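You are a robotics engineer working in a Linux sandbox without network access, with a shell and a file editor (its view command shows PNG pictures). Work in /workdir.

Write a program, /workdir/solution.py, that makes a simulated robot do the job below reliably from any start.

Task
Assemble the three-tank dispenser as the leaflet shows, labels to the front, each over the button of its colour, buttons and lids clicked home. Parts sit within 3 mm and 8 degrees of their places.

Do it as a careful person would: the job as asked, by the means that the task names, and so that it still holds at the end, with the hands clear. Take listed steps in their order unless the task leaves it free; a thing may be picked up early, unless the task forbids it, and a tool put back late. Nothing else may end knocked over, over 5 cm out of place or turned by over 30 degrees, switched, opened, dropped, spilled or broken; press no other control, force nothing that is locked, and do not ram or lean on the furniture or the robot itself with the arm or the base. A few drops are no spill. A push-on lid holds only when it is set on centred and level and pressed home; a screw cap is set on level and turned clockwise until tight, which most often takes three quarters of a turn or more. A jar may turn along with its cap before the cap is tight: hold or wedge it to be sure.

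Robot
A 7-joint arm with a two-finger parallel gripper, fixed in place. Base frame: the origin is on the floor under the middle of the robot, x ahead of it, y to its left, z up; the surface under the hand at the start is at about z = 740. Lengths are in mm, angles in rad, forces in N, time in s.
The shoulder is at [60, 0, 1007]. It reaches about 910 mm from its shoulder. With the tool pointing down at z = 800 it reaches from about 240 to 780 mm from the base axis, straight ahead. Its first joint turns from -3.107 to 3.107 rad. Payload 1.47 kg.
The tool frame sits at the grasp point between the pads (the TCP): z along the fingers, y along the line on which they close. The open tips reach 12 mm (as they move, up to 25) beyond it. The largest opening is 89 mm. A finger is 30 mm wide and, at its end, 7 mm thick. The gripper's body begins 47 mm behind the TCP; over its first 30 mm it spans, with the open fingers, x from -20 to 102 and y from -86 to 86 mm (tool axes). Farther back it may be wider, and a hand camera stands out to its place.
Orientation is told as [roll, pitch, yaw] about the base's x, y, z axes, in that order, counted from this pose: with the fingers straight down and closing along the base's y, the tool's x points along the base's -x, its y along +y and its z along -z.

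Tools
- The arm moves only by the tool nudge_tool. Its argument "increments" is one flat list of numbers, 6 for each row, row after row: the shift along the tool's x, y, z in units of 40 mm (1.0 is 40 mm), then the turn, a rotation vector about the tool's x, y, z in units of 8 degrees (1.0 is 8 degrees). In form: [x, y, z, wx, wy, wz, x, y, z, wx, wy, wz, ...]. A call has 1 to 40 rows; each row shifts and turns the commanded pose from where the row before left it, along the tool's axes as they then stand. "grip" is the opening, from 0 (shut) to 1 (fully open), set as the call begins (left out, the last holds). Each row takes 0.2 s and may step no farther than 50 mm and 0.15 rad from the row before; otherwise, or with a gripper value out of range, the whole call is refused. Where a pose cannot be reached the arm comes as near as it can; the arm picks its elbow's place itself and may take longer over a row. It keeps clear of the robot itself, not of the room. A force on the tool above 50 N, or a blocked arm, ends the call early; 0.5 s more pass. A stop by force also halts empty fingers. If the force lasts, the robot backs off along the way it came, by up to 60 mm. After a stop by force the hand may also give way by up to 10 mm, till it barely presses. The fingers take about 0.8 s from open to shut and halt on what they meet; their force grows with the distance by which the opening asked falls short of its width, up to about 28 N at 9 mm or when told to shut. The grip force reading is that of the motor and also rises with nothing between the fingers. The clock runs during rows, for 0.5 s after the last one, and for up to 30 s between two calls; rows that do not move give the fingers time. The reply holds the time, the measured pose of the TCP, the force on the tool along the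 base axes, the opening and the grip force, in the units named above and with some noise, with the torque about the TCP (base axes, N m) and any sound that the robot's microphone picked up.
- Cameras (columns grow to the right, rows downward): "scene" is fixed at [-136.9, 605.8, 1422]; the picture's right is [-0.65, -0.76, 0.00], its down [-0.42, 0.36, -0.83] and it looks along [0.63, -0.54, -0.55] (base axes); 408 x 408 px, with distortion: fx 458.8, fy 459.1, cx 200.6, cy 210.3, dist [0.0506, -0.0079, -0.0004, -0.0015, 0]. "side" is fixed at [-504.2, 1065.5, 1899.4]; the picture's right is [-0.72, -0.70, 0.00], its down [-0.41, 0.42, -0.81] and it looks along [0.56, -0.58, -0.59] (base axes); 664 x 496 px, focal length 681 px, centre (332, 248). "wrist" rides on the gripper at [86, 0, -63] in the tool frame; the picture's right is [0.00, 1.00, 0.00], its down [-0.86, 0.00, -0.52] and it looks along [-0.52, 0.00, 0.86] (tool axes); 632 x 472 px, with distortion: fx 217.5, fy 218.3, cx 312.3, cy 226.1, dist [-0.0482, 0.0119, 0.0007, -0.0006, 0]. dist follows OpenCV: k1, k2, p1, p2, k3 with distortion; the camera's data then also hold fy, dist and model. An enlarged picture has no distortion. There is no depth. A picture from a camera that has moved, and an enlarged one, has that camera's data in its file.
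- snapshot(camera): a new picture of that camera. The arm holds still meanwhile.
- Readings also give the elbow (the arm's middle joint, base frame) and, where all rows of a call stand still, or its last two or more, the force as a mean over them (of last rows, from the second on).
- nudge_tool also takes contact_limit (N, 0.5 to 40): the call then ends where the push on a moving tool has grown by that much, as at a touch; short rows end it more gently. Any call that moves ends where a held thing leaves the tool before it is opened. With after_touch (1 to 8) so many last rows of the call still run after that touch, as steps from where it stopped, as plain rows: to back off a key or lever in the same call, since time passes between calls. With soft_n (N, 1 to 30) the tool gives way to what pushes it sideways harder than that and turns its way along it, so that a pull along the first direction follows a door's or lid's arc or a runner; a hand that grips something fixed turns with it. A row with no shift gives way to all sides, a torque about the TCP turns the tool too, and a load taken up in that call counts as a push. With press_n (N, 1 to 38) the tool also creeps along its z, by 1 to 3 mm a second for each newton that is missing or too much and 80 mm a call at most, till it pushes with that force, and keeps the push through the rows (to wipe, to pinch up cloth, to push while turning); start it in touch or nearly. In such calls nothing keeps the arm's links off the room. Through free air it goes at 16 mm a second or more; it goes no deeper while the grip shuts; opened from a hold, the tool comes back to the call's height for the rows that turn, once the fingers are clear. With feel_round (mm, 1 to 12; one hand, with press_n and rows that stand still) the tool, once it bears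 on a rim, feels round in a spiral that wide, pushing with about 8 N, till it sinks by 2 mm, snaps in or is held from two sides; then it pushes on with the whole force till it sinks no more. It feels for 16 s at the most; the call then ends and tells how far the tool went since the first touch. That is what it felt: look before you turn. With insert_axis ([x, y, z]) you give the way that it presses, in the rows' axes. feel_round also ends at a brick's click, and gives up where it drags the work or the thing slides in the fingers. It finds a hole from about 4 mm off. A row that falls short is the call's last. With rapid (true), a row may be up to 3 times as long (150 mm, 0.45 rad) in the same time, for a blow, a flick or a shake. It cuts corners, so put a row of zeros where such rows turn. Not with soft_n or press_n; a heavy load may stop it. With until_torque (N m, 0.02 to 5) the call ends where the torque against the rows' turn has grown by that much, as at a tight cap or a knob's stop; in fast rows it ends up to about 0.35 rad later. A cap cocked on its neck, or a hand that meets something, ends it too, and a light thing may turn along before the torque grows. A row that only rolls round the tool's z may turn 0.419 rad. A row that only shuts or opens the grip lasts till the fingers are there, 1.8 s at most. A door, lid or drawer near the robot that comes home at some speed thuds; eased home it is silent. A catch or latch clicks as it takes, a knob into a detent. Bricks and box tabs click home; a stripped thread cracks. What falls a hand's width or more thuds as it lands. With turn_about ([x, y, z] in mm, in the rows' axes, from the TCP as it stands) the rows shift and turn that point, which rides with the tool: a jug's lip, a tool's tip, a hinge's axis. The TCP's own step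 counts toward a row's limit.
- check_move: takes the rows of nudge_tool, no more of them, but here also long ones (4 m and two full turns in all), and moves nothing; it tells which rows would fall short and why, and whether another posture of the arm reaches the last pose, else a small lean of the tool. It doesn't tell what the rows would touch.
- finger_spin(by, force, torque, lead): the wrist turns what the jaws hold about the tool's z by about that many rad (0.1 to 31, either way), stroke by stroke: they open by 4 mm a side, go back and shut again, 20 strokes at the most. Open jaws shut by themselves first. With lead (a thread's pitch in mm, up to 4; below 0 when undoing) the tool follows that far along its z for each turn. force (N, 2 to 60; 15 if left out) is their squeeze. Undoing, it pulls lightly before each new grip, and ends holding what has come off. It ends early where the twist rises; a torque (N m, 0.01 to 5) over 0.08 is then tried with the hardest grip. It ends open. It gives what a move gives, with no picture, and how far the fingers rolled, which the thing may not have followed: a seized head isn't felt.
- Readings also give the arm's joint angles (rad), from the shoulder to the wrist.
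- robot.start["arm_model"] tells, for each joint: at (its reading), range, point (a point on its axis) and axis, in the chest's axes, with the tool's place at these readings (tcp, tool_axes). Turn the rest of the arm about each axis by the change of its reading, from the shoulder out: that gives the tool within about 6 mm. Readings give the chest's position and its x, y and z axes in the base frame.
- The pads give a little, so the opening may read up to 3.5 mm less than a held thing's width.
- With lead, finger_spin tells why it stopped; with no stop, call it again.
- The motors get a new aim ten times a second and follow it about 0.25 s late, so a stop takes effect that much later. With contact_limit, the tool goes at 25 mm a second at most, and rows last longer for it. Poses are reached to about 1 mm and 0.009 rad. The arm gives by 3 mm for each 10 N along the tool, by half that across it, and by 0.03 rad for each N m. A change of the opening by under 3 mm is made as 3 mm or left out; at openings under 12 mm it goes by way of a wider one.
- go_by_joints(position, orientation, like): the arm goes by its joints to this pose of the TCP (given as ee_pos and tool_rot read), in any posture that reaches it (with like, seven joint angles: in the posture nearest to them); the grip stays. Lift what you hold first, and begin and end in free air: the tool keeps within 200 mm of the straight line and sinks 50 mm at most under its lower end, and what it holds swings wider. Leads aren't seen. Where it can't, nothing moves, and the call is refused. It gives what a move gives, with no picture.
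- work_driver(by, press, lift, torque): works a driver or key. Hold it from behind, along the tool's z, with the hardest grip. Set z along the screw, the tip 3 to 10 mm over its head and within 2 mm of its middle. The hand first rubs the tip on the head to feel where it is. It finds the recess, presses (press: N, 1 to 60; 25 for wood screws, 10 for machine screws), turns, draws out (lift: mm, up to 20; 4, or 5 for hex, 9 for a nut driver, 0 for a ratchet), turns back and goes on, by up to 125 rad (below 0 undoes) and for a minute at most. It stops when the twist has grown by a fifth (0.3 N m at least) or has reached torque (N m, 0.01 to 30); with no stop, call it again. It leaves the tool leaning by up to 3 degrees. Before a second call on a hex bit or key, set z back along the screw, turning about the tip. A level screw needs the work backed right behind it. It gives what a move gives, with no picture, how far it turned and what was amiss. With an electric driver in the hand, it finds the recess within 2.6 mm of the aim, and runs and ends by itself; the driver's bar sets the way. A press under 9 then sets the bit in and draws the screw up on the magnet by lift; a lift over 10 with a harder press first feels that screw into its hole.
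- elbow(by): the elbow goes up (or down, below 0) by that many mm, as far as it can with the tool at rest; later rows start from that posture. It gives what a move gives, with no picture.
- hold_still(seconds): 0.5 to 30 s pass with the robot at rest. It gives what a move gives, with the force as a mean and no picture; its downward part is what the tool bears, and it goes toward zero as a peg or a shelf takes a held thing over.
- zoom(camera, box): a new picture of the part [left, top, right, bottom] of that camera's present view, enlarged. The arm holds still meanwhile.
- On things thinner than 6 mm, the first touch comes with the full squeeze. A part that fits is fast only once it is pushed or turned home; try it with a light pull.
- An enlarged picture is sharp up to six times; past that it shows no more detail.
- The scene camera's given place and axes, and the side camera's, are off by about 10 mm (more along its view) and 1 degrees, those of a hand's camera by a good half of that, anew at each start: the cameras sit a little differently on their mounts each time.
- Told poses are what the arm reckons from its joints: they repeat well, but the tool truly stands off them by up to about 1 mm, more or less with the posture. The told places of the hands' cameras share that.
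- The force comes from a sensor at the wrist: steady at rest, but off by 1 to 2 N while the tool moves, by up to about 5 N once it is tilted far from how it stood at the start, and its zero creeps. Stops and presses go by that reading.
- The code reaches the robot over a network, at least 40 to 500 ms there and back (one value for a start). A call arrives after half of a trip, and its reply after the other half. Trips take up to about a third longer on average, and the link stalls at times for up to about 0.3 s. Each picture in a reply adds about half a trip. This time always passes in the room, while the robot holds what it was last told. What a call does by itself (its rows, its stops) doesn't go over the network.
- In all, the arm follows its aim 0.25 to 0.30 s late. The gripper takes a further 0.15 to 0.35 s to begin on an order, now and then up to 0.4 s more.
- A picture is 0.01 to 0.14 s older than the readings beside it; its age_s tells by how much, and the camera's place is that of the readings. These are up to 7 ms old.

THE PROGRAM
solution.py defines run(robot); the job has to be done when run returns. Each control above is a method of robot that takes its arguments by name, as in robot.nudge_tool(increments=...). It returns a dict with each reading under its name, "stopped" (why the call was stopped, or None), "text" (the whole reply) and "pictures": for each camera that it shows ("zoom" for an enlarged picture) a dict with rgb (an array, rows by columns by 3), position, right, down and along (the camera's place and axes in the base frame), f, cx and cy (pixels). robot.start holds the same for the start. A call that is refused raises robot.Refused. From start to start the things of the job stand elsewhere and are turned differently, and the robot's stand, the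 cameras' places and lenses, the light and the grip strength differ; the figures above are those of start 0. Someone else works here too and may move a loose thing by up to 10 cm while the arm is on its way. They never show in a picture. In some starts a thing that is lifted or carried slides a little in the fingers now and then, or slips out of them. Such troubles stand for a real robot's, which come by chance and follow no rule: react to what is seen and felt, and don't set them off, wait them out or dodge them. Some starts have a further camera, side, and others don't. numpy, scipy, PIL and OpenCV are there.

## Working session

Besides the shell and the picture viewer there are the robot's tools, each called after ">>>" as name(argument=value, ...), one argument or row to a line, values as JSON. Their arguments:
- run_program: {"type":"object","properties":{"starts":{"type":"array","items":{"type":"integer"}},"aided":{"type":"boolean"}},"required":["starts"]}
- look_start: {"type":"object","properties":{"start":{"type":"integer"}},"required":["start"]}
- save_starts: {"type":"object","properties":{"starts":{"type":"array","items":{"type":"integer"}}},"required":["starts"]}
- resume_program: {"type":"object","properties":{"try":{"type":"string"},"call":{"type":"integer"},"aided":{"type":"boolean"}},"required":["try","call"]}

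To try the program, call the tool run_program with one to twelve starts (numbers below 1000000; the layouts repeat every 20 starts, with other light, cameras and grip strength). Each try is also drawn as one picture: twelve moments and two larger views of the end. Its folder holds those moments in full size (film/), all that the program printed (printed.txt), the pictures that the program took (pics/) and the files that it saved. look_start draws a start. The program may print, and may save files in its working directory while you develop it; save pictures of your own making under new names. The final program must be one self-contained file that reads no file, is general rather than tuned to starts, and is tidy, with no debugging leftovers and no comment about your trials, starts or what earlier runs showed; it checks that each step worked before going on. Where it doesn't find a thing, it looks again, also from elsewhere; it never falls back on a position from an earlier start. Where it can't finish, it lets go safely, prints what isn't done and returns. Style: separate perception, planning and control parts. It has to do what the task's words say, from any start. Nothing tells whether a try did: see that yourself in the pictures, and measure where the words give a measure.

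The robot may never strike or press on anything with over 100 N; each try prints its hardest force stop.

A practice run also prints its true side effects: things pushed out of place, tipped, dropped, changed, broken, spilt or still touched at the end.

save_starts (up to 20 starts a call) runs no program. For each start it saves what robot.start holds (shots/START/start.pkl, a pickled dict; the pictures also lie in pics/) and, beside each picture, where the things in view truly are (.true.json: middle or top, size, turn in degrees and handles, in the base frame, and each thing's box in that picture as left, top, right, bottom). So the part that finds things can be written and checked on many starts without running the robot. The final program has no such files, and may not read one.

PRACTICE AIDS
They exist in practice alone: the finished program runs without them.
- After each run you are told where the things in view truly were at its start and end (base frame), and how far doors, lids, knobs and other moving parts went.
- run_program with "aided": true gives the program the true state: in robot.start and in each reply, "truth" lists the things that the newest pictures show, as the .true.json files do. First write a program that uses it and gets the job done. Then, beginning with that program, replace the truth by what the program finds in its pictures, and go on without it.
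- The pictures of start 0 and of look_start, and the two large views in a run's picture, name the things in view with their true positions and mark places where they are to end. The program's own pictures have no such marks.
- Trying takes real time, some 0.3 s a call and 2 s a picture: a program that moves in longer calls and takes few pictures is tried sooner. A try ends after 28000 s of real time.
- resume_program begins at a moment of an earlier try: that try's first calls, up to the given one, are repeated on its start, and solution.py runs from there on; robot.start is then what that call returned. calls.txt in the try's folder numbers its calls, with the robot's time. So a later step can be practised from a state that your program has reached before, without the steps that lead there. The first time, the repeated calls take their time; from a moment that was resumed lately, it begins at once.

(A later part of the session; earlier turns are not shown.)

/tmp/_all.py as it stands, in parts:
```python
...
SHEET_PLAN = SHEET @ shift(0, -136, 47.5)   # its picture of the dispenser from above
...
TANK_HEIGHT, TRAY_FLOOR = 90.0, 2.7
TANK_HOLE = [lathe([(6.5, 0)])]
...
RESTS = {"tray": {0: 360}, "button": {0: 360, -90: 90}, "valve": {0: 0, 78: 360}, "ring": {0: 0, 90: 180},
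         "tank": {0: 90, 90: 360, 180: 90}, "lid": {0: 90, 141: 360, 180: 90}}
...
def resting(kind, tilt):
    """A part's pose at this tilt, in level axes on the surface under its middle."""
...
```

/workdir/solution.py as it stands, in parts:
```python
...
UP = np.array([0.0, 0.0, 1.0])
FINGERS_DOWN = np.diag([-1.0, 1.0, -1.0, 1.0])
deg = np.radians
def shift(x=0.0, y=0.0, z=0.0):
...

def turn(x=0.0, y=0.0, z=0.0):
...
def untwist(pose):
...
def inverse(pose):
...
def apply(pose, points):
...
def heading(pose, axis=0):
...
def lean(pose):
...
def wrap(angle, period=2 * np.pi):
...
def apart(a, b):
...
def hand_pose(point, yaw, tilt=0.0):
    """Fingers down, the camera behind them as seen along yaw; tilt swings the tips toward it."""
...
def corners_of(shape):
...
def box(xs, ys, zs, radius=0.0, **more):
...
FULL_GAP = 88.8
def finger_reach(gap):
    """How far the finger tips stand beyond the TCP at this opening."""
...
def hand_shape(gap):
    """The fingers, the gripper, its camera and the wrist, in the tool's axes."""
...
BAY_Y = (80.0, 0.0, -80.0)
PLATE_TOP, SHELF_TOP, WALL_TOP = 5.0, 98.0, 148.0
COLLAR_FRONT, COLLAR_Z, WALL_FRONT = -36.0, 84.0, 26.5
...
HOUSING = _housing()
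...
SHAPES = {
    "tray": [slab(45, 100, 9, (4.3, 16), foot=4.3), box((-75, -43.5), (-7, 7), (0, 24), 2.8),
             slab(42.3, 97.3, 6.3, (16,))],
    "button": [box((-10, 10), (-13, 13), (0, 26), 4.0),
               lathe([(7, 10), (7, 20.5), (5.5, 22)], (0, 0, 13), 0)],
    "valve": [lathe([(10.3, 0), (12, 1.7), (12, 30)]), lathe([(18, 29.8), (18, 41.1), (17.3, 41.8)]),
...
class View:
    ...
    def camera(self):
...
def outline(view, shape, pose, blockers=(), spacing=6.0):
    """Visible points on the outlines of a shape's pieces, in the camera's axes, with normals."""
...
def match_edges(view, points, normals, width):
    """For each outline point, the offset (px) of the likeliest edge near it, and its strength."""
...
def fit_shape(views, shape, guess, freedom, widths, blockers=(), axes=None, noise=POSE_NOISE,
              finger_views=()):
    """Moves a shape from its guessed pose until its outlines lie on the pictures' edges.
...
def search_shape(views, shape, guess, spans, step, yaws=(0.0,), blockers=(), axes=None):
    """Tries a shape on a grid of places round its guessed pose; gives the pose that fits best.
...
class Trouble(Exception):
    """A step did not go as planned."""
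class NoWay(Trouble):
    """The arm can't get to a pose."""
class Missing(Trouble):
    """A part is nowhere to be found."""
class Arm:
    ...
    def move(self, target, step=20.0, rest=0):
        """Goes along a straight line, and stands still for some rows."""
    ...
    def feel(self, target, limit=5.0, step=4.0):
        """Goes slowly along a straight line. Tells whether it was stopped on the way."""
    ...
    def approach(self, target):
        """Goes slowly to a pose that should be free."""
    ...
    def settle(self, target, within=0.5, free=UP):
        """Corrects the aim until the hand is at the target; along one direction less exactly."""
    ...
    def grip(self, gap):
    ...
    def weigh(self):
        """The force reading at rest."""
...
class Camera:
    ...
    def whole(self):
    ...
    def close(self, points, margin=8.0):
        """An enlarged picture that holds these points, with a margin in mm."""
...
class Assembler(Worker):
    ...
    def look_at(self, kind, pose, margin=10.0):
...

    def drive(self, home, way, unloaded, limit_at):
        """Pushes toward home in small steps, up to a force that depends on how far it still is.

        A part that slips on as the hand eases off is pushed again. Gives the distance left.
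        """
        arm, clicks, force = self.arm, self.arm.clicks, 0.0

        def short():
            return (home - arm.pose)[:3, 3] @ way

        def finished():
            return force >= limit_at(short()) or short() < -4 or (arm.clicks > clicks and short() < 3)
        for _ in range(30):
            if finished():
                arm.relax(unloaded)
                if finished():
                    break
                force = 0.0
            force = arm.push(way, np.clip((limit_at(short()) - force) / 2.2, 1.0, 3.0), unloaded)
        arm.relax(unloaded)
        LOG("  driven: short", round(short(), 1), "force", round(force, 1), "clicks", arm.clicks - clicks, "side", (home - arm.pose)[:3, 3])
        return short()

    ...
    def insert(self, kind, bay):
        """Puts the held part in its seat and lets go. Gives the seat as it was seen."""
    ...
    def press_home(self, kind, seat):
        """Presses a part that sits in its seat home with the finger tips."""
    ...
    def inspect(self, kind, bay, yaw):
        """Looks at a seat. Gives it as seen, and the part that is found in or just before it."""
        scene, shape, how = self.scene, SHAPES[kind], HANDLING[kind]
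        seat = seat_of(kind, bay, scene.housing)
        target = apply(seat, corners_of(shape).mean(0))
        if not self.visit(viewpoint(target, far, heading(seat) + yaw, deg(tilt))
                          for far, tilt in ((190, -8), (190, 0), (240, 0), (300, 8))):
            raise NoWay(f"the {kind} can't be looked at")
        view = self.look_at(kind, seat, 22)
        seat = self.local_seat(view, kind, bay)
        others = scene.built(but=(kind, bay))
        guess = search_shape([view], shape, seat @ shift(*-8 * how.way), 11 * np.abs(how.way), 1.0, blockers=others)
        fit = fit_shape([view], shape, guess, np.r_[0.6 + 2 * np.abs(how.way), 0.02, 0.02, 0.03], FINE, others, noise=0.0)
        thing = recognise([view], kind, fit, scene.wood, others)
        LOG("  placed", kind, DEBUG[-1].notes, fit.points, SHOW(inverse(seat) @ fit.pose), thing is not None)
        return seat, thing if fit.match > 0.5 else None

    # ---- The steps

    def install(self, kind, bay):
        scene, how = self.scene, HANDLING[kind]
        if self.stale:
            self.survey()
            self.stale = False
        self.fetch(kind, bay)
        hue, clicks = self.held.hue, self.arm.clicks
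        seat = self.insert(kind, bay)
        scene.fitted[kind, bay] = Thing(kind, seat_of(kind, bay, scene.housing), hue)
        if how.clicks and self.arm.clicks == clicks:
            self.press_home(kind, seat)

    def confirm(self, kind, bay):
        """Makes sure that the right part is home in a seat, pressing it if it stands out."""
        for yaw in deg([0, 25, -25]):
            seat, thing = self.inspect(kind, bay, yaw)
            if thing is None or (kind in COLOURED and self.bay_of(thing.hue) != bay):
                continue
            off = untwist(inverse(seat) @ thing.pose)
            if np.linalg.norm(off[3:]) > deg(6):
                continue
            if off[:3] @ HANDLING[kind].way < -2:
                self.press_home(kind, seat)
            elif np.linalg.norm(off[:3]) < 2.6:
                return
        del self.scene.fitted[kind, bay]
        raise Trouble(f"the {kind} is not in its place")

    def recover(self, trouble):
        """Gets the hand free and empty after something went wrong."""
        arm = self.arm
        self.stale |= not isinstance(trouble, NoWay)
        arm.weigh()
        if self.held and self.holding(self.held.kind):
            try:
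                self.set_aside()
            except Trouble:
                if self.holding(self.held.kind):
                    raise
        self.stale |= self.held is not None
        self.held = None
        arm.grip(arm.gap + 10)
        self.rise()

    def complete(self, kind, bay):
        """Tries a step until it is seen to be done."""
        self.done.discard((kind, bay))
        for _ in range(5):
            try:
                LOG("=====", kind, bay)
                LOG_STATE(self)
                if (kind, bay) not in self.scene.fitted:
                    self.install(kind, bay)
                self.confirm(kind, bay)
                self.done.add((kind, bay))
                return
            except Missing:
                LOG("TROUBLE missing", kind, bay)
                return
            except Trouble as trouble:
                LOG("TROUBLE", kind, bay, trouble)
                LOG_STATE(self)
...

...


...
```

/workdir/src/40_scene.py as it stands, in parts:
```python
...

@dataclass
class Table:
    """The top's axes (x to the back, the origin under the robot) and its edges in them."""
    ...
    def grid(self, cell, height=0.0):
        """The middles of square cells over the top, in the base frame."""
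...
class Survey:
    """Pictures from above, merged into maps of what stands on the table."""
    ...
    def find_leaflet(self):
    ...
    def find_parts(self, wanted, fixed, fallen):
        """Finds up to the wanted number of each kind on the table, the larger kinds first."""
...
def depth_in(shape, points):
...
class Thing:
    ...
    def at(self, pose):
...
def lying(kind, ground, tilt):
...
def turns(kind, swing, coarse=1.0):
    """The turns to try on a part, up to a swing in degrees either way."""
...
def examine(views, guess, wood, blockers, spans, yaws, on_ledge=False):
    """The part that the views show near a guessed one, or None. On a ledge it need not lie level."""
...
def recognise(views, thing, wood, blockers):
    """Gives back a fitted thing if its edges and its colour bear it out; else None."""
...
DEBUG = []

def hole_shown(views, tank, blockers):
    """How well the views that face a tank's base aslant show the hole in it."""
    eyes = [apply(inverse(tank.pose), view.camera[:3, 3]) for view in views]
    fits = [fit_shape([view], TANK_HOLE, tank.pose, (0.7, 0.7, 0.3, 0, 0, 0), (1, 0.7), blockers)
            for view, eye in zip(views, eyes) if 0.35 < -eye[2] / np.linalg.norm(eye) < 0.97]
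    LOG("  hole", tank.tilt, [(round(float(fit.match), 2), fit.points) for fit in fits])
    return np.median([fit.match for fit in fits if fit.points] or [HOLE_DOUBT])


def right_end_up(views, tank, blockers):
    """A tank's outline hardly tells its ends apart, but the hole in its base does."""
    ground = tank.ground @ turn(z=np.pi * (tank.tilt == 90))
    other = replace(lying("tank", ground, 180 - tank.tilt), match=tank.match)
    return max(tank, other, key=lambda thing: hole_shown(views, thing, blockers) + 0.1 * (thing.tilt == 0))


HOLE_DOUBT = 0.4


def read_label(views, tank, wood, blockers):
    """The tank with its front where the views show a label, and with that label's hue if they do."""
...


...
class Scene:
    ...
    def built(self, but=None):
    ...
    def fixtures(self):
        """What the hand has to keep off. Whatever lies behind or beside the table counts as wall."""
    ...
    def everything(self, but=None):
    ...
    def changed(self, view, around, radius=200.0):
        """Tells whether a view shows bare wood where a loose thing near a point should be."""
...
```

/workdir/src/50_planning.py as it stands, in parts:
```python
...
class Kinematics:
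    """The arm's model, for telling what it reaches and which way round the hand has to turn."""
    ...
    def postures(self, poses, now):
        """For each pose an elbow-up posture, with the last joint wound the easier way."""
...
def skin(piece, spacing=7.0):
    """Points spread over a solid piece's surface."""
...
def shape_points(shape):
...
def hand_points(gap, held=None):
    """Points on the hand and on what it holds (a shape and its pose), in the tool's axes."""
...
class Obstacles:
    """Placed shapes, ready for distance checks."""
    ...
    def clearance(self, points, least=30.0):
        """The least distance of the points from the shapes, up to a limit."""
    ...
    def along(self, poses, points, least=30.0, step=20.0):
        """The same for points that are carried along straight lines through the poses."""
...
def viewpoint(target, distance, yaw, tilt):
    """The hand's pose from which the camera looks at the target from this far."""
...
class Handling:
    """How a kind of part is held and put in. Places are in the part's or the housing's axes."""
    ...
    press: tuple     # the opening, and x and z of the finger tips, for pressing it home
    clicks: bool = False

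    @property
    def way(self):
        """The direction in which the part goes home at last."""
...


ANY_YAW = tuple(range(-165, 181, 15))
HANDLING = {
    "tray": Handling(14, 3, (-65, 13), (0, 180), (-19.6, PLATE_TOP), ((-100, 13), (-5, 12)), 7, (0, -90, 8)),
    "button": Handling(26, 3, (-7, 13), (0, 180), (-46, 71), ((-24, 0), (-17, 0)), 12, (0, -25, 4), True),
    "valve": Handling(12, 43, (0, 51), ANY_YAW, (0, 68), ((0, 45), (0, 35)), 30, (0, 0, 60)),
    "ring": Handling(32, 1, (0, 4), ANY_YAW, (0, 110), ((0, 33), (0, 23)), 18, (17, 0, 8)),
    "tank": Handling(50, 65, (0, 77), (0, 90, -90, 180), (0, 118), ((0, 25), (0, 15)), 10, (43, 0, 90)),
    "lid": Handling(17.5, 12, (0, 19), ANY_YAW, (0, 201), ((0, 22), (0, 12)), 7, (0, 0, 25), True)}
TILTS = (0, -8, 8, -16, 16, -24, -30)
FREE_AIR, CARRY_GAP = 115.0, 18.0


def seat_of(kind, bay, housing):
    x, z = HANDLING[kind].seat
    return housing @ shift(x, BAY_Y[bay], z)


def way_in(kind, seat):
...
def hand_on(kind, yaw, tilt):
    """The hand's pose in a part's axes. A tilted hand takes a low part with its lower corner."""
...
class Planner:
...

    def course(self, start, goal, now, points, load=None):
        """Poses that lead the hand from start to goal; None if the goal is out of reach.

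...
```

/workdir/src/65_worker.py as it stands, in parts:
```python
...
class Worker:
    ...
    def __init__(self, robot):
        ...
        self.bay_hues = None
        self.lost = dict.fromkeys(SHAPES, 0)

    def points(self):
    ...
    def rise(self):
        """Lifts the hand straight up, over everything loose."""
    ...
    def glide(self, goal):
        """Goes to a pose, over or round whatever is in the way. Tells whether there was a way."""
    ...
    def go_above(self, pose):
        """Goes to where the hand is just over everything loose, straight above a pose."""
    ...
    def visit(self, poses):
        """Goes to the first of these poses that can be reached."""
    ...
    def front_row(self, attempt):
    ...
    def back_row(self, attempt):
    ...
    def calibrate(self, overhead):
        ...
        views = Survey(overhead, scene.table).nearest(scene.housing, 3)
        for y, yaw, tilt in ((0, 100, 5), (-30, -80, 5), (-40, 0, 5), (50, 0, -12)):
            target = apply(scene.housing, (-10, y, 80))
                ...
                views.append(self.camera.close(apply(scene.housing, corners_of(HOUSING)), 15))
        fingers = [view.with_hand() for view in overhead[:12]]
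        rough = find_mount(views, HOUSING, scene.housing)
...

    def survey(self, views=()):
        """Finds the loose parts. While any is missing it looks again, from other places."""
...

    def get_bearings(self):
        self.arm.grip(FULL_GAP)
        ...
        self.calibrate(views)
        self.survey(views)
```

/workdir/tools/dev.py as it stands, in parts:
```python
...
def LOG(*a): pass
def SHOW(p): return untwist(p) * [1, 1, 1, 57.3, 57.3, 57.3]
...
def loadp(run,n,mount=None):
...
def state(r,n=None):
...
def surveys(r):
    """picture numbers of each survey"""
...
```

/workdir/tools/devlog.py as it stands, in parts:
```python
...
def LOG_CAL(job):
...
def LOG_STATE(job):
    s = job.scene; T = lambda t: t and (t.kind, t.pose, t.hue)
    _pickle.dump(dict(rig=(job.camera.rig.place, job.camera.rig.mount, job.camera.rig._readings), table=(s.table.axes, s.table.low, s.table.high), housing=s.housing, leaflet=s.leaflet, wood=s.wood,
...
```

```bash
cd /workdir; python3 - <<'EOF'
def sub(f, a, b):
    s=open(f).read(); assert s.count(a)==1, (f,a,s.count(a)); open(f,'w').write(s.replace(a,b))
def cut(f, a, b, new):
    s=open(f).read(); i=s.index(a); j=s.index(b,i) if b else len(s); open(f,'w').write(s[:i]+new+s[j:])
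cut('src/40_scene.py','def hole_shown','def read_label','''def hole_shown(views, tank, blockers):
    """How well the views that face a tank's base aslant show the hole in it; middling if none does."""
    shown = []
    for view in views:
        eye = apply(inverse(tank.pose), view.camera[:3, 3])
        points, normals, _ = outline(view, TANK_HOLE, tank.pose, blockers, 2.0)
        if 0.35 < -eye[2] / np.linalg.norm(eye) < 0.97 and len(points) > 8:
            shown.append(match_edges(view, points, normals, 0.8 * view.f / np.linalg.norm(eye))[1].mean())
    LOG("  hole", tank.tilt, np.round(shown, 2).tolist())
    return np.median(shown or [0.25])


def right_end_up(views, tank, blockers):
    """A tank's outline hardly tells its ends apart, but the hole in its base does."""
    ground = tank.ground @ turn(z=np.pi * (tank.tilt == 90))
    other = replace(lying("tank", ground, 180 - tank.tilt), match=tank.match)
    return max(tank, other, key=lambda thing: hole_shown(views, thing, blockers) + 0.1 * (thing.tilt == 0))


''')

f='src/50_planning.py'
sub(f,'''    clicks: bool = False

    @property''','''    across: tuple    # the width, and x and z of the pads, for taking it when it has fallen over
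    clicks: bool = False

    @property''')
cut(f,'HANDLING = {','FREE_AIR, CARRY_GAP','''HANDLING = {
    "tray": Handling(width=14, tips=3, middle=(-65, 13), yaws=(0, 180), seat=(-19.6, PLATE_TOP),
                     entry=((-100, 13), (-5, 12)), rim=7, press=(0, -90, 8), across=()),
    "button": Handling(width=26, tips=3, middle=(-7, 13), yaws=(0, 180), seat=(-46, 71),
                       entry=((-24, 0), (-17, 0)), rim=12, press=(0, -25, 4), across=(26, 0, 13), clicks=True),
    "valve": Handling(width=12, tips=43, middle=(0, 51), yaws=ANY_YAW, seat=(0, 68),
                      entry=((0, 45), (0, 35)), rim=30, press=(0, 0, 60), across=(36, 0, 36)),
    "ring": Handling(width=32, tips=1, middle=(0, 4), yaws=ANY_YAW, seat=(0, 110),
                     entry=((0, 33), (0, 23)), rim=18, press=(17, 0, 8), across=(32, 0, 4)),
    "tank": Handling(width=50, tips=65, middle=(0, 77), yaws=(0, 90, -90, 180), seat=(0, 118),
                     entry=((0, 25), (0, 15)), rim=10, press=(43, 0, 90), across=(50, 0, 65)),
    "lid": Handling(width=17.5, tips=12, middle=(0, 19), yaws=ANY_YAW, seat=(0, 201),
                    entry=((0, 22), (0, 12)), rim=7, press=(0, 0, 25), across=(51, 0, 9), clicks=True)}
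TILTS = (0, -8, 8, -16, 16, -24, -30)
''')
cut(f,'@dataclass\nclass Grasp','    def course(self','''def headroom(hand, width):
    """How far the hand stays over the plane z = 0. Its body counts as lower than it is."""
    points = hand_points(width + 14)
    return (apply(hand, points)[:, 2] - 9 * (points[:, 2] < -25)).min()


@functools.lru_cache(maxsize=None)
def hands_across(kind, tilt):
    """The hand's poses, in a fallen part's axes, that take it across its y axis; the most upright first."""
    (width, x, z), rest, hands = HANDLING[kind].across, resting(kind, tilt), []
    own = apply(rest, shape_points(SHAPES[kind]))
    for slant, yaw in itertools.product(sorted(range(-48, 69, 6), key=abs), (0, np.pi)):
        hand = hand_pose(apply(rest, (x, 0, z)), yaw, deg(slant))
        inside = apply(inverse(hand), own)
        inside = inside[(np.abs(inside[:, 0]) < 17) & (np.abs(inside[:, 1]) > 10)]
        hand = hand @ shift(z=min(10, 35 + inside[:, 2].min()) - finger_reach(width))
        lift = max(2 - headroom(hand, width), 0)
        if lift < 10:
            hands.append(inverse(rest) @ shift(z=lift) @ hand)
    return hands


def righted(tilt):
    """The tilt at which a fallen part is set down next: a quarter turn is as much as the hand can do."""
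    return int(np.sign(tilt) * max(abs(tilt) - 90, 0))


def can_set_down(kind, hand, tilt):
    return headroom(resting(kind, tilt) @ hand, HANDLING[kind].across[0]) > -5


def next_hand(kind, tilt):
    """The hand's pose with which a part that rests at this tilt is best taken up again."""
    if not tilt or tilt not in RESTS[kind]:
        return inverse(resting(kind, tilt)) @ hand_on(kind, 0, 0)
    return next(hand for hand in hands_across(kind, tilt) if can_set_down(kind, hand, righted(tilt)))


@dataclass
class Grasp:
    thing: Thing
    part: np.ndarray    # the thing's pose, turned within its symmetry to face the hand
    hand: np.ndarray    # the hand's pose in these axes
    width: float
    cost: float
    gap: float = 0.0
    in_way: list = field(default_factory=list)

    @property
    def pose(self):
        return self.part @ self.hand


def grasps_on(thing):
    """All the ways to take a thing."""
    kind, how, period = thing.kind, HANDLING[thing.kind], deg(RESTS[thing.kind][thing.tilt])
    if thing.tilt:
        parts = [thing.ground @ turn(z=spin) @ resting(kind, thing.tilt) for spin in np.arange(0, 6.2, period)]
        return [Grasp(thing, part, hand, how.across[0], 2 * lean(part @ hand @ FINGERS_DOWN))
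                for part in parts for hand in hands_across(kind, thing.tilt)]
    grasps = []
    for yaw, tilt in itertools.product(deg(how.yaws), deg(TILTS)):
        aside = yaw if kind == "tank" else wrap(yaw, period) if period else 0.0
        cost = abs(tilt) * (3 + (tilt > 0)) + 0.7 * min(abs(aside), 1.5)
        grasps.append(Grasp(thing, thing.pose @ turn(z=yaw - aside), hand_on(kind, aside, tilt), how.width, cost))
    return grasps


class Planner:
    def __init__(self, kinematics, scene):
        self.kinematics, self.scene = kinematics, scene
        self.tried = []   # the hand's poses at earlier grasps, which are not taken again so readily

    def reach_costs(self, poses, now):
        return self.kinematics.postures(poses, now)[1]

    def struck(self, poses, points, spare, but=None):
        """The loose things that points come near on their way through these poses."""
        return [thing for thing in self.scene.loose if thing is not but
                and Obstacles([thing.placed]).along(poses, points, spare) < spare]

    def can_insert(self, kind, hand, seat, now):
        poses = [pose @ hand for pose in way_in(kind, seat)]
        poses.insert(0, shift(z=50) @ poses[0])
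        points = hand_points(HANDLING[kind].width + 9)
        return (np.isfinite(self.reach_costs(poses, now)).all()
                and Obstacles(self.scene.fixtures()).along(poses, points, 5.0) > 0.5)

    def choose(self, options, now, suits=lambda grasp: True):
        """The best of some grasps on one thing, with its opening and the loose things in its way."""
        if not options:
            return None
        thing, poses = options[0].thing, np.array([option.pose for option in options])
        costs = np.maximum(self.reach_costs(poses, now), self.reach_costs(shift(z=FREE_AIR) @ poses, now))
        for option, pose, cost in zip(options, poses, costs):
            option.cost += 0.5 * cost + 3 * sum(
                apart(pose, other) < 25 and np.linalg.norm(untwist(inverse(other) @ pose)[3:]) < deg(25)
                for other in self.tried)
        fixed = Obstacles(self.scene.fixtures())
        loose = Obstacles([other.placed for other in self.scene.loose if other is not thing])
        best = None
        for option in sorted(options, key=lambda option: option.cost):
            if option.cost >= (best.cost if best else np.inf):
                break
            path = [shift(z=FREE_AIR) @ option.pose, shift(z=4) @ option.pose]
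            for spare, extra in ((14, 0.0), (8, 0.6)):
                points = hand_points(option.width + spare)
                room = fixed.along(path, points, 16.0)
                if room < 3.5:
                    continue
                near = loose.along(path, points, room)
                in_way = self.struck(path, points, 3.5, thing) if near < 3.5 else []
                cost = option.cost + extra + (16 - max(near, 3.5)) ** 2 / 80 + 4 * len(in_way)
                if cost < (best.cost if best else np.inf) and suits(option):
                    best = replace(option, cost=cost, gap=option.width + spare, in_way=in_way)
                if near >= 16:
                    break
        return best

    def grasp_for_seat(self, thing, seat, now):
        """The best grasp from which an upright part can be put in its seat."""
        kind, roll = thing.kind, self.kinematics.roll
        options = [replace(option, cost=option.cost + 0.125 * abs(roll(option.pose) - roll(seat @ option.hand)))
                   for option in grasps_on(thing) if kind == "tank" or option.hand[1, 1] > 0]
        grasp = self.choose(options, now, lambda option: self.can_insert(kind, option.hand, seat, now))
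        if grasp:
            points = hand_points(HANDLING[kind].width + 9, (SHAPES[kind], inverse(grasp.hand)))
            poses = [pose @ grasp.hand for pose in way_in(kind, seat)]
            grasp.in_way += self.struck([shift(z=FREE_AIR) @ poses[0], *poses], points, 7.0, thing)
            grasp.in_way += self.contents(thing)
        return grasp

    def contents(self, thing):
        """What has fallen into a tray."""
        if thing.kind != "tray":
            return []
        return self.struck([thing.pose @ shift(z=5)], skin(SHAPES["tray"][0]), 0.1, thing)

    def grasp_for_righting(self, thing, now):
        """The best free grasp with which a fallen part can be turned toward upright and set down."""
        tilt = righted(thing.tilt)
        grasp = self.choose([option for option in grasps_on(thing) if can_set_down(thing.kind, option.hand, tilt)], now)
        if grasp and not grasp.in_way and next(self.free_spots(thing, grasp.hand, tilt, now), None):
            return grasp
        return None

    def grasp_for_clearing(self, things, now):
        """A free grasp on one of these things, or else on something that hinders taking them."""
        queue = list(things)
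        for thing in queue:
            grasp = self.choose(grasps_on(thing), now)
            if grasp and not grasp.in_way:
                return grasp
            queue += [other for other in (grasp.in_way if grasp else ()) if other not in queue]
        return None

    def free_spots(self, thing, hand, tilt, now, keep_free=()):
        """Yields the thing at places where this hand can set it down at a tilt, to be taken up again."""
        scene, rest = self.scene, resting(thing.kind, tilt)
        placed = scene.fixtures() + [other.placed for other in scene.loose if other is not thing]
        size = 60.0 if thing.kind == "tray" else 35.0
        spots = scene.table.grid(15.0).reshape(-1, 3)
        reach = np.linalg.norm((spots - self.kinematics.shoulder)[:, :2], axis=1)
        spots = spots[(reach > 340) & (reach < 660) & (scene.table.inside(spots) > size)]
        room = np.min([depth_in(other, apply(inverse(pose), spots + z * UP))
                       for other, pose in [*placed, *keep_free] for z in (4, 36)], 0)
        cost = np.linalg.norm(spots - thing.pose[:3, 3], axis=1) / 12 - room.clip(None, size + 45)
        cost -= scene.table.inside(spots).clip(None, 90) / 2
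        obstacles, reserved = Obstacles(placed), Obstacles(keep_free)
        own = apply(rest, shape_points(SHAPES[thing.kind]))
        hands = [rest @ hand, rest @ next_hand(thing.kind, tilt)]
        bodies = [own, *(apply(pose, hand_points(HANDLING[thing.kind].width + 30)) for pose in hands)]
        yaws = [0, 35, -35, 70, -70] + [105, -105, 140, -140, 180] * bool(thing.tilt)
        cost[room < size] = np.inf
        for _ in range(120):
            if np.isinf(cost.min(initial=np.inf)):
                return
            spot = spots[cost.argmin()]
            cost[np.linalg.norm(spots - spot, axis=1) < 25] = np.inf
            for yaw in deg(yaws):
                ground = shift(*spot) @ turn(z=heading(scene.table.axes) + yaw)
                path = [shift(z=FREE_AIR) @ ground, ground]
                if (scene.table.inside(apply(ground, own)).min() > 12
                        and reserved.clearance(apply(ground, own), 10.0) >= 10
                        and all(obstacles.along(path, points, 12.0) >= 12 for points in bodies)
                        and self.reach_costs([stop @ pose for stop in path for pose in hands], now).max() < 1.6):
                    yield replace(thing, pose=ground @ rest, tilt=tilt)
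                    break

''')

f='src/65_worker.py'
cut(f,'    def survey(self','    def get_bearings','''    def look_from(self, target, points, angles, distances):
        """Yields enlarged pictures of some points from each reachable yaw and tilt (degrees) about a pose."""
        for yaw, tilt in angles:
            if self.visit(viewpoint(target[:3, 3], far, heading(target) + deg(yaw), deg(tilt)) for far in distances):
                yield self.camera.close(points, 15)

    def search_ledges(self, views, missing):
        """Looks for parts that have fallen on the housing, at a seat or into the tray."""
        scene, housing = self.scene, self.scene.housing
        views = [*views, *self.look_from(housing @ shift(-25, 0, 60), apply(housing, corners_of(HOUSING)),
                                         ((-40, -10), (0, -20), (0, 20), (40, -10)), (300, 350, 420))]
        for kind in filter(missing.get, missing):
            rim = HANDLING[kind].rim
            ledges = [(housing @ shift(-35, 0, PLATE_TOP), (65, 150, 0)), (housing @ shift(z=SHELF_TOP), (22, 120, 0))]
            ledges += [(tray.pose @ shift(z=TRAY_FLOOR), (36, 88, 0)) for tray in scene.loose if tray.kind == "tray"]
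            ledges += [(seat_of(kind, bay, housing) @ shift(z=rim / 2), (12, 12, rim / 2 + 1)) for bay in range(3)
                       if (kind, bay) not in scene.fitted and HANDLING[kind].way[2]]
            found = Survey(views, scene.table).search_ledges(kind, missing[kind], ledges, scene.everything())
            LOG("  on ledges", [(t.kind, t.tilt, t.pose[:3, 3].round().tolist(), round(float(t.match), 2)) for t in found])
            scene.loose += found
        return views

    def study_tank(self, tank, views, fallen):
        """Finds which end of a tank is up and where its label is, if need be from closer by."""
        scene, blockers = self.scene, self.scene.everything(but=tank)
        front = heading(scene.table.axes) - heading(tank.ground)
        yaws = sorted((45, -45, 135, -135), key=lambda yaw: abs(wrap(deg(yaw) - front)))
        closer = self.look_from(tank.ground @ shift(z=40), tank.corners, [(yaw, -12) for yaw in yaws], (240, 300, 380))
        while True:
            tank = right_end_up(views, tank, blockers) if fallen else tank
            tank = tank if tank.tilt else read_label(views, tank, scene.wood, blockers)
            view = next(closer, None) if tank.hue is None and not tank.tilt else None
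            if view is None:
                LOG("  tank", tank.tilt, tank.hue)
                return tank
            views = [*views, view]

    def missing(self):
        """How many parts of each kind are neither fitted nor known to lie about."""
        kinds = [thing.kind for thing in [*self.scene.loose, *self.scene.fitted.values()]]
        return {kind: (1 if kind == "tray" else len(BAY_Y)) - kinds.count(kind) for kind in SHAPES}

    def survey(self, views=()):
        """Finds the loose parts. While any is newly missing it looks again, from other places."""
        scene = self.scene
        for attempt in range(3):
            fallen = not views
            if not views:
                self.rise()
                self.arm.grip(FULL_GAP)
                views = self.front_row(attempt) + self.back_row(attempt)
            survey = Survey(views, scene.table)
            scene.wood, leaflet, scene.loose = survey.wood, survey.find_leaflet(), []
            scene.leaflet = scene.leaflet if leaflet is None else leaflet
            scene.loose = survey.find_parts(self.missing(), scene.everything(), fallen)
            if fallen and any(self.missing().values()):
                views = self.search_ledges(views, self.missing())
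            LOG("SURVEY", [(t.kind, t.tilt, *t.pose[:2, 3].round().tolist(), round(float(t.match), 2)) for t in scene.loose])
            if attempt == 2 or all(count <= self.lost[kind] for kind, count in self.missing().items()):
                break
            views = ()
        self.lost, self.stale = self.missing(), False
        for index, thing in enumerate(scene.loose):
            if thing.kind == "tank":
                scene.loose[index] = self.study_tank(thing, views, fallen)

    def read_leaflet(self, views):
        """Reads which colour belongs in which bay, if need be from closer by."""
        scene = self.scene
        plan = scene.leaflet @ SHEET_PLAN
        corners = apply(plan, [(0, y, z) for y in (-70, 70) for z in (-38, 38)])
        closer = self.look_from(plan, corners, ((0, -25), (25, -25), (-25, -25), (0, -10)), (260, 320, 400))
        for some in itertools.chain([views], ([view] for view in closer)):
            self.bay_hues = read_leaflet(some, scene.leaflet, scene.wood, scene.everything()[1:])
            if self.bay_hues:
                return
        raise Trouble("the leaflet can't be read")

''')
sub(f,'''        self.survey(views)
''','''        self.survey(views)
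        self.read_leaflet(views)
''')
sub(f,'''        self.lost = dict.fromkeys(SHAPES, 0)
''','''        self.stale = False   # whether things may lie otherwise than the scene has them
        self.lost = dict.fromkeys(SHAPES, 0)
''')
cut(f,'        for y, yaw, tilt in ((0, 100, 5)','        fingers = [','''        for y, *angles in ((0, 100, 5), (-30, -80, 5), (-40, 0, 5), (50, 0, -12)):
            views += self.look_from(scene.housing @ shift(-10, y, 80), apply(scene.housing, corners_of(HOUSING)),
                                    [angles], (290, 350, 420))
''')
EOF
cat > src/70_job.py <<'EOF'
# ======================================================================================
# Control: taking parts up and setting them down
# ======================================================================================

FINE = (2, 1.5, 1, 0.7, 0.5, 0.4)


class Handler(Worker):
    """Takes parts up, watches how they lie in the fingers, and sets them down."""

    def __init__(self, robot):
        super().__init__(robot)
        self.width = 0.0   # of the part in the fingers

    def holding(self, kind):
        return -(7 if kind == "ring" else 3.5) < self.arm.gap - self.width < 3

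    def find_again(self, thing, span, blockers):
        """A close look at a part that is about to be gripped. Gives its pose."""
        yaws = turns(thing.kind, span if RESTS[thing.kind][thing.tilt] else 0)
        view = self.camera.close(thing.corners, span + 6)
        seen = examine([view], thing, self.scene.wood, blockers, (span, span, 0), yaws)
        LOG("  seen", DEBUG[-1].notes, SHOW(inverse(thing.pose) @ DEBUG[-1].pose))
        if seen is None or (thing.kind == "button" and abs(wrap(seen.hue - thing.hue)) > 0.7):
            raise Trouble(f"the {thing.kind} is no longer where it was")
        return seen.pose

    def pick(self, grasp):
        arm, scene, thing = self.arm, self.scene, grasp.thing
        LOG("PICK", thing.kind, thing.tilt, grasp.part[:3, 3], "cost", round(grasp.cost, 2), "gap", grasp.gap, SHOW(grasp.pose @ FINGERS_DOWN))
        self.planner.tried.append(grasp.pose)
        self.go_above(grasp.pose)
        arm.grip(grasp.gap)
        if scene.changed(self.camera.whole(), grasp.part[:3, 3]):
            raise Trouble("something has been moved")
        arm.approach(shift(z=45) @ grasp.pose)
        blockers = scene.everything(but=thing)
        thing.pose = self.find_again(thing.at(grasp.part), 8.0, blockers)
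        target = thing.pose @ grasp.hand
        arm.move(shift(z=45) @ target)
        arm.approach(target)
        arm.settle(target, 1.0)
        self.find_again(thing, 2.0, blockers)
        arm.grip(0)
        self.width = grasp.width
        if not self.holding(thing.kind):
            raise Trouble(f"the fingers missed the {thing.kind}")
        fit = fit_shape([self.camera.close(thing.corners, 10)], SHAPES[thing.kind], thing.pose,
                        (2, 3, 0, 0, 0, 0.05), FINE, blockers, thing.ground)
        LOG("  gripped", round(fit.match, 2), fit.points, SHOW(grasp.hand @ inverse(arm.pose) @ fit.pose))
        gone = [thing, *self.planner.contents(thing)]
        scene.loose = [other for other in scene.loose if other not in gone]
        self.stale |= len(gone) > 1
        self.held = thing.at(inverse(arm.pose) @ fit.pose)
        self.draw_out()

    def draw_out(self):
        """Takes a tray or a button that reaches into the housing out to the front."""
        arm, housing = self.arm, self.scene.housing
        x, y, z = apply(inverse(housing) @ arm.pose, self.held.corners).T
        inside = (x > -37) & (x < WALL_FRONT + 3) & (np.abs(y) < 112) & (z < SHELF_TOP - 3)
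        if HANDLING[self.held.kind].way[0] and inside.any():
            arm.approach(shift(z=max(PLATE_TOP + 12 - z.min(), 0)) @ arm.aim)
            arm.approach(shift(*housing[:3, 0] * (-62 - x[inside].max())) @ arm.aim)

    def check_hold(self, view):
        """Measures anew how the part lies between the fingers: it may have slid."""
        held, tool = self.held, view.tool
        if not self.holding(held.kind):
            raise Trouble(f"the {held.kind} has left the fingers")
        shape, pads = SHAPES[held.kind], tool @ shift(z=15)
        freedom = (1.5, 0.4, 1.5, 0.005, 0.04, 0.04 if held.kind == "lid" else 0.004)
        slid = search_shape([view], shape, tool @ held.pose, (9, 9, 0), 1.0, deg(np.arange(-18, 19, 3)),
                            axes=pads @ turn(x=np.pi / 2))
        fit, other = (fit_shape([view], shape, guess, freedom, FINE, axes=pads, noise=0.0)
                      for guess in (tool @ held.pose, slid))
        LOG("  hold", round(fit.match, 2), fit.points, SHOW(inverse(tool @ held.pose) @ fit.pose), "| slid", round(other.match, 2), other.points, SHOW(inverse(tool @ held.pose) @ other.pose), "SLID" * (other.match > fit.match + 0.07))
        held.pose = inverse(tool) @ (other if other.match > fit.match + 0.07 else fit).pose

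    def let_go(self):
        self.arm.grip(self.width + 9)
        self.held = None

    def put_down(self, depth):
        """Lowers the held part until it touches something, and lets go."""
        self.arm.feel(shift(z=-depth) @ self.arm.aim, 3.0, 2.0)
        if not self.holding(self.held.kind):
            raise Trouble(f"the {self.held.kind} has left the fingers")
        self.let_go()

    def set_aside(self, tilt, keep_free=()):
        """Sets the held part down on a free spot of the table, at this tilt."""
        arm, held = self.arm, self.held
        self.draw_out()
        spots = self.planner.free_spots(held.at(arm.pose @ held.pose), inverse(held.pose), tilt, arm.angles, keep_free)
        for spot in itertools.islice(spots, 6):
            LOG("ASIDE", held.kind, tilt, spot.pose[:3, 3], SHOW(spot.pose @ inverse(held.pose) @ FINGERS_DOWN))
            if self.glide(shift(z=CARRY_GAP) @ spot.pose @ inverse(held.pose)):
                self.check_hold(self.camera.close(apply(arm.pose, held.corners), 10))
                arm.move(shift(z=CARRY_GAP) @ spot.pose @ inverse(held.pose))
                self.put_down(CARRY_GAP + 8)
                self.scene.loose.append(spot)
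                self.stale |= tilt != held.tilt
                return
        raise NoWay(f"there is no room to set the {held.kind} down")

    def clear_away(self, things, keep_free=()):
        """Moves one of these things, or something that hinders that, to a free spot."""
        grasp = self.planner.grasp_for_clearing(things, self.arm.angles)
        if grasp is None:
            raise NoWay(f"the {things[0].kind} can't be taken up")
        self.pick(grasp)
        self.set_aside(grasp.thing.tilt, [([box((-200, 0), (-115, 115), (0, 150))], self.scene.housing), *keep_free])

    def stand_up(self, thing):
        """Turns a fallen part toward upright; where it lies badly for that, moves it first."""
        grasp = self.planner.grasp_for_righting(thing, self.arm.angles)
        if grasp is None:
            return self.clear_away([thing])
        self.pick(grasp)
        return self.set_aside(righted(thing.tilt))

    def recover(self):
        """Gets the hand empty and free after something went wrong."""
        arm = self.arm
        with contextlib.suppress(Trouble):
            arm.weigh()
            if self.held and self.holding(self.held.kind):
                self.set_aside(self.held.tilt)
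        if self.held:
            self.stale = True
            with contextlib.suppress(Trouble):
                if self.holding(self.held.kind):
                    self.put_down(apply(arm.pose, self.held.corners)[:, 2].min() - self.scene.table.height + 8)
            self.held = None
        with contextlib.suppress(Trouble):
            arm.grip(arm.gap + 10)
            self.rise()


# ======================================================================================
# The job
# ======================================================================================

TRAY = ("tray", 1)
STEPS = [TRAY] + [(kind, bay) for kind in ("button", "valve", "ring", "tank", "lid") for bay in range(3)]
RESTS_ON = {"ring": "valve", "tank": "ring", "lid": "tank"}
COLOURED = ("button", "tank")
BAY_NAMES = ("left", "middle", "right")
HARDEST_PUSH = 41.0
TRIES = 8


class Assembler(Handler):
    """Fetches the parts one by one, puts them in and checks them."""

    def __init__(self, robot):
        super().__init__(robot)
        self.done, self.tries = set(), dict.fromkeys(STEPS, 0)
        self.tray_searched = set()

    def belongs(self, thing, bay):
        if thing.kind not in COLOURED:
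            return True
        return thing.hue is not None and np.argmin(np.abs(wrap(np.array(self.bay_hues) - thing.hue))) == bay

    def fetch(self, kind, bay):
        """Takes up a part for this seat, after standing it up and clearing away what hinders that."""
        scene, seat = self.scene, seat_of(kind, bay, self.scene.housing)
        for _ in range(10):
            if self.stale:
                self.survey()
            things = [thing for thing in scene.loose if thing.kind == kind]
            ready = [thing for thing in things if not thing.tilt and self.belongs(thing, bay)]
            fallen = [thing for thing in things if thing.tilt]
            grasps = [self.planner.grasp_for_seat(thing, seat, self.arm.angles) for thing in ready]
            grasp = min(filter(None, grasps), key=lambda grasp: grasp.cost + 4 * len(grasp.in_way), default=None)
            if grasp and not grasp.in_way:
                return self.pick(grasp)
            if grasp:
                self.clear_away(grasp.in_way, [(hand_shape(grasp.gap), grasp.pose)])
            elif self.may_lie_in_tray(kind, bay, ready + fallen):
                self.take_tray_out()
                raise NoWay("the tray has to go back in first")
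            elif ready:
                self.clear_away(ready)
            elif fallen:
                self.stand_up(fallen[0])
            else:
                raise Trouble(f"no {kind} for the {BAY_NAMES[bay]} bay is in sight")
        raise NoWay(f"the way to the {kind} can't be cleared")

    def may_lie_in_tray(self, kind, bay, things):
        """Tells whether the part for a seat is, or may be, in the fitted tray and out of reach there."""
        tray = self.scene.fitted.get(TRAY)
        if tray is None or (not things and (not self.lost[kind] or (kind, bay) in self.tray_searched)):
            return False
        self.tray_searched.add((kind, bay))
        return all(thing in self.planner.contents(tray) for thing in things)

    def take_tray_out(self):
        tray = self.scene.fitted.pop(TRAY)
        self.scene.loose.append(tray)
        self.done.discard(TRAY)
        self.clear_away([tray])
        self.stale, self.lost = True, dict.fromkeys(SHAPES, 0)

    # ---- Putting a part in

    def local_seat(self, view, kind, bay):
        """The seat as this view shows it: the arm's reckoning is off a little with each posture."""
        scene = self.scene
        in_hand = [(SHAPES[kind], view.tool @ self.held.pose)] if self.held else []
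        if kind == "lid":
            tank = scene.fitted["tank", bay]
            fit = fit_shape([view], *tank.placed, (1.0, 1.0, 0.3, 0, 0, 0.02), FINE[1:], in_hand, noise=0.0)
            LOG("  seat", round(fit.match, 2), fit.points, SHOW(inverse(tank.pose) @ fit.pose))
            return fit.pose @ shift(z=HANDLING["lid"].seat[1] - HANDLING["tank"].seat[1])
        fit = fit_shape([view], HOUSING, scene.housing, (1.0, 1.0, 0.3, 0, 0, 0.002), FINE[1:],
                        in_hand + scene.built()[1:], noise=0.0)
        LOG("  seat", round(fit.match, 2), fit.points, SHOW(inverse(scene.housing) @ fit.pose))
        return seat_of(kind, bay, fit.pose)

EOF
python3 - <<'EOF'
old=open('/workdir/solution.py').read()
a=old.index('    def drive(self'); b=old.index('    # ---- The steps')
mid=old[a:b]
mid=mid.replace('''        thing = recognise([view], kind, fit, scene.wood, others)
        LOG("  placed", kind, DEBUG[-1].notes, fit.points, SHOW(inverse(seat) @ fit.pose), thing is not None)
        return seat, thing if fit.match > 0.5 else None''','''        thing = recognise([view], Thing(kind, fit.pose, match=fit.match), scene.wood, others)
        LOG("  placed", kind, DEBUG[-1].notes, fit.points, SHOW(inverse(seat) @ fit.pose), thing is not None)
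        if thing and kind == "tank":
            thing = read_label([view], thing, scene.wood, others)
        return seat, thing if fit.match > 0.5 else None''').replace('self.look_at(kind, seat, 22)','self.camera.close(Thing(kind, seat).corners, 22)')
tail='''    # ---- The steps

    def install(self, kind, bay):
        scene = self.scene
        self.fetch(kind, bay)
        part, clicks = self.held, self.arm.clicks
        seat = self.insert(kind, bay)
        scene.fitted[kind, bay] = part.at(seat_of(kind, bay, scene.housing))
        if HANDLING[kind].clicks and self.arm.clicks == clicks:
            self.press_home(kind, seat)

    def confirm(self, kind, bay):
        """Makes sure that the right part is home in a seat, pressing it if it stands out."""
        for yaw in deg([0, 25, -25]):
            seat, thing = self.inspect(kind, bay, yaw)
            if thing is None or not self.belongs(thing, bay):
                continue
            off = untwist(inverse(seat) @ thing.pose)
            if np.linalg.norm(off[3:]) > deg(6):
                continue
            if off[:3] @ HANDLING[kind].way < -2:
                self.press_home(kind, seat)
            elif np.linalg.norm(off[:3]) < 2.6:
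                return
        del self.scene.fitted[kind, bay]
        raise Trouble(f"the {kind} is not in its place")

    def next_step(self):
        """The first step of the leaflet that is not done, can be done and has not been given up."""
        return next(((kind, bay) for kind, bay in STEPS if (kind, bay) not in self.done and self.tries[kind, bay] < TRIES
                     and (kind not in RESTS_ON or (RESTS_ON[kind], bay) in self.done)), None)

    def work(self):
        while step := self.next_step():
            try:
                LOG("=====", *step)
                LOG_STATE(self)
                if step not in self.scene.fitted:
                    self.install(*step)
                self.confirm(*step)
                self.done.add(step)
            except Trouble as trouble:
                LOG("TROUBLE", *step, trouble)
                LOG_STATE(self)
                self.tries[step] += TRIES / 2 if "is in sight" in str(trouble) else 1
                self.stale |= not isinstance(trouble, NoWay)
                self.recover()

    def assemble(self):
        """Does all the steps, and then looks once more at each part that is still in sight."""
        self.work()
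        self.done = {(kind, bay) for kind, bay in self.done if kind in ("valve", "ring")}
        self.work()


def run(robot):
    job = Assembler(robot)
    try:
        job.get_bearings()
        LOG_CAL(job)
        job.assemble()
    except Trouble as trouble:
        print("Stopped:", trouble)
    job.recover()
    missing = [kind if kind == "tray" else f"{BAY_NAMES[bay]} {kind}" for kind, bay in STEPS
               if (kind, bay) not in job.done]
    print("Not done: " + ", ".join(missing) if missing else "The dispenser is assembled.")
'''
open('/workdir/src/70_job.py','a').write(mid+tail)
f='/workdir/src/70_job.py'; s=open(f).read()
s=s.replace('''raise Trouble(f"no {kind} for the''','''raise Missing(f"no {kind} for the''').replace('''if "is in sight" in str(trouble)''','if isinstance(trouble, Missing)')
open(f,'w').write(s)
EOF
sed -i 's/T = lambda t: t and (t.kind, t.pose, t.hue)/T = lambda t: t and (t.kind, t.pose, t.hue, t.tilt)/' tools/devlog.py
cat > /tmp/a.py <<'EOF'
exec(open('/workdir/tools/dev.py').read())
import time
for kind in RESTS:
    for tilt in RESTS[kind]:
        if not tilt: continue
        H=hands_across(kind,tilt); R=resting(kind,tilt)
        def sl(p): return (int(round(np.degrees(heading(p@FINGERS_DOWN,1)-np.pi/2)/180))%2, int(round(np.degrees(np.arcsin(-p[2,0])))))
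        ok=[h for h in H if can_set_down(kind,h,righted(tilt))]
        print(kind,tilt,len(H),'righting:',[(sl(R@h),sl(resting(kind,righted(tilt))@h)[1],round(float(headroom(resting(kind,righted(tilt))@h,HANDLING[kind].across[0])))) for h in ok])
r='runs/019_start7'; d,rig,sc=state(r,450); K=Kinematics(d['start']); P=Planner(K,sc)
V=[loadp(r,n,rig) for n in surveys(r)[3]]; S=Survey(V,sc.table); sc.loose=[]
sc.loose=S.find_parts({'tank':3,'lid':3,'ring':3,'valve':1},sc.everything(),True); v=[t for t in sc.loose if t.tilt][0]
t0=time.time(); g=P.grasp_for_righting(v,d['angles']); print(g and (SHOW(g.pose@FINGERS_DOWN),g.cost,g.gap),time.time()-t0)
if not g: g=P.grasp_for_clearing([v],d['angles']); print('clear',g.thing.kind,SHOW(g.pose@FINGERS_DOWN),g.cost); tl=78
else: tl=0
for s in itertools.islice(P.free_spots(v,g.hand,tl,d['angles']),4): print(s.pose[:3,3],SHOW(s.pose@g.hand@FINGERS_DOWN),K.postures([s.pose@g.hand],d['angles']),time.time()-t0)
EOF
python3 /tmp/a.py
```

```text
button -90 36 righting: [((0, 30), -60, -5), ((0, 36), -54, -4), ((0, 42), -48, -4), ((1, -48), 42, -4), ((1, -54), 36, -3), ((1, -60), 30, -2)]
valve 78 38 righting: [((1, 6), -72, 3), ((1, 12), -66, 15), ((1, 18), -60, 19), ((1, 24), -54, 19), ((1, 30), -48, 19), ((0, -30), 48, 8), ((1, 36), -42, 20), ((0, -36), 42, 20), ((1, 42), -36, 20), ((0, -42), 36, 20), ((0, -48), 30, 21), ((0, -54), 24, 22), ((0, -60), 18, 23), ((0, -66), 12, 26)]
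ring 90 38 righting: []
tank 90 40 righting: [((1, 0), -90, -1), ((1, 6), -84, 10), ((1, 12), -78, 21), ((1, 18), -72, 34), ((1, 24), -66, 46), ((0, -24), 66, -3), ((1, 30), -60, 53), ((0, -30), 60, 13), ((1, 36), -54, 54), ((0, -36), 54, 28), ((1, 42), -48, 56), ((0, -42), 48, 43), ((1, 48), -42, 57), ((0, -48), 42, 57), ((0, -54), 36, 58), ((0, -60), 30, 59), ((0, -66), 24, 60)]
tank 180 40 righting: [((1, 18), -72, 5), ((1, 24), -66, 21), ((1, 30), -60, 30), ((1, 36), -54, 32), ((0, -36), 54, 6), ((1, 42), -48, 28), ((0, -42), 48, 15), ((1, 48), -42, 26), ((0, -48), 42, 26), ((0, -54), 36, 24), ((0, -60), 30, 22), ((0, -66), 24, 21)]
lid 141 38 righting: [((1, 24), -66, 0), ((1, 30), -60, 6), ((1, 36), -54, 6), ((1, 42), -48, 6), ((0, -48), 42, 6), ((0, -54), 36, 8), ((0, -60), 30, 8), ((0, -66), 24, 9)]
lid 180 38 righting: [((1, 24), -66, 4), ((1, 30), -60, 9), ((1, 36), -54, 9), ((1, 42), -48, 9), ((0, -42), 48, -4), ((0, -48), 42, 9), ((0, -54), 36, 11), ((0, -60), 30, 12), ((0, -66), 24, 13)]
None 0.14501619338989258
clear valve [501.78 120.13 773.3   -0.     0.   110.18] 1.9117886287289747
[404.98 107.91 751.55] [439.67 113.97 773.3    0.     0.     9.92] (array([[-1.56, -0.5 ,  1.91,  2.46,  0.82,  0.67,  2.67]]), array([0.61])) 1.2749605178833008
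[434.13  71.32 751.55] [459.06  96.18 773.3   -0.     0.    44.92] (array([[ 0.24,  0.18, -0.  ,  2.47, -0.  ,  0.49,  2.59]]), array([0.])) 1.2985830307006836
[455.31  50.07 751.55] [480.25  74.94 773.3   -0.     0.    44.92] (array([[ 0.18,  0.22, -0.  ,  2.41, -0.  ,  0.51,  2.53]]), array([0.])) 1.322204828262329
[383.8  129.15 751.55] [418.49 135.22 773.3    0.     0.     9.92] (array([[-1.39, -0.54,  1.83,  2.5 ,  0.89,  0.7 ,  2.69]]), array([0.7])) 1.374678611755371
```

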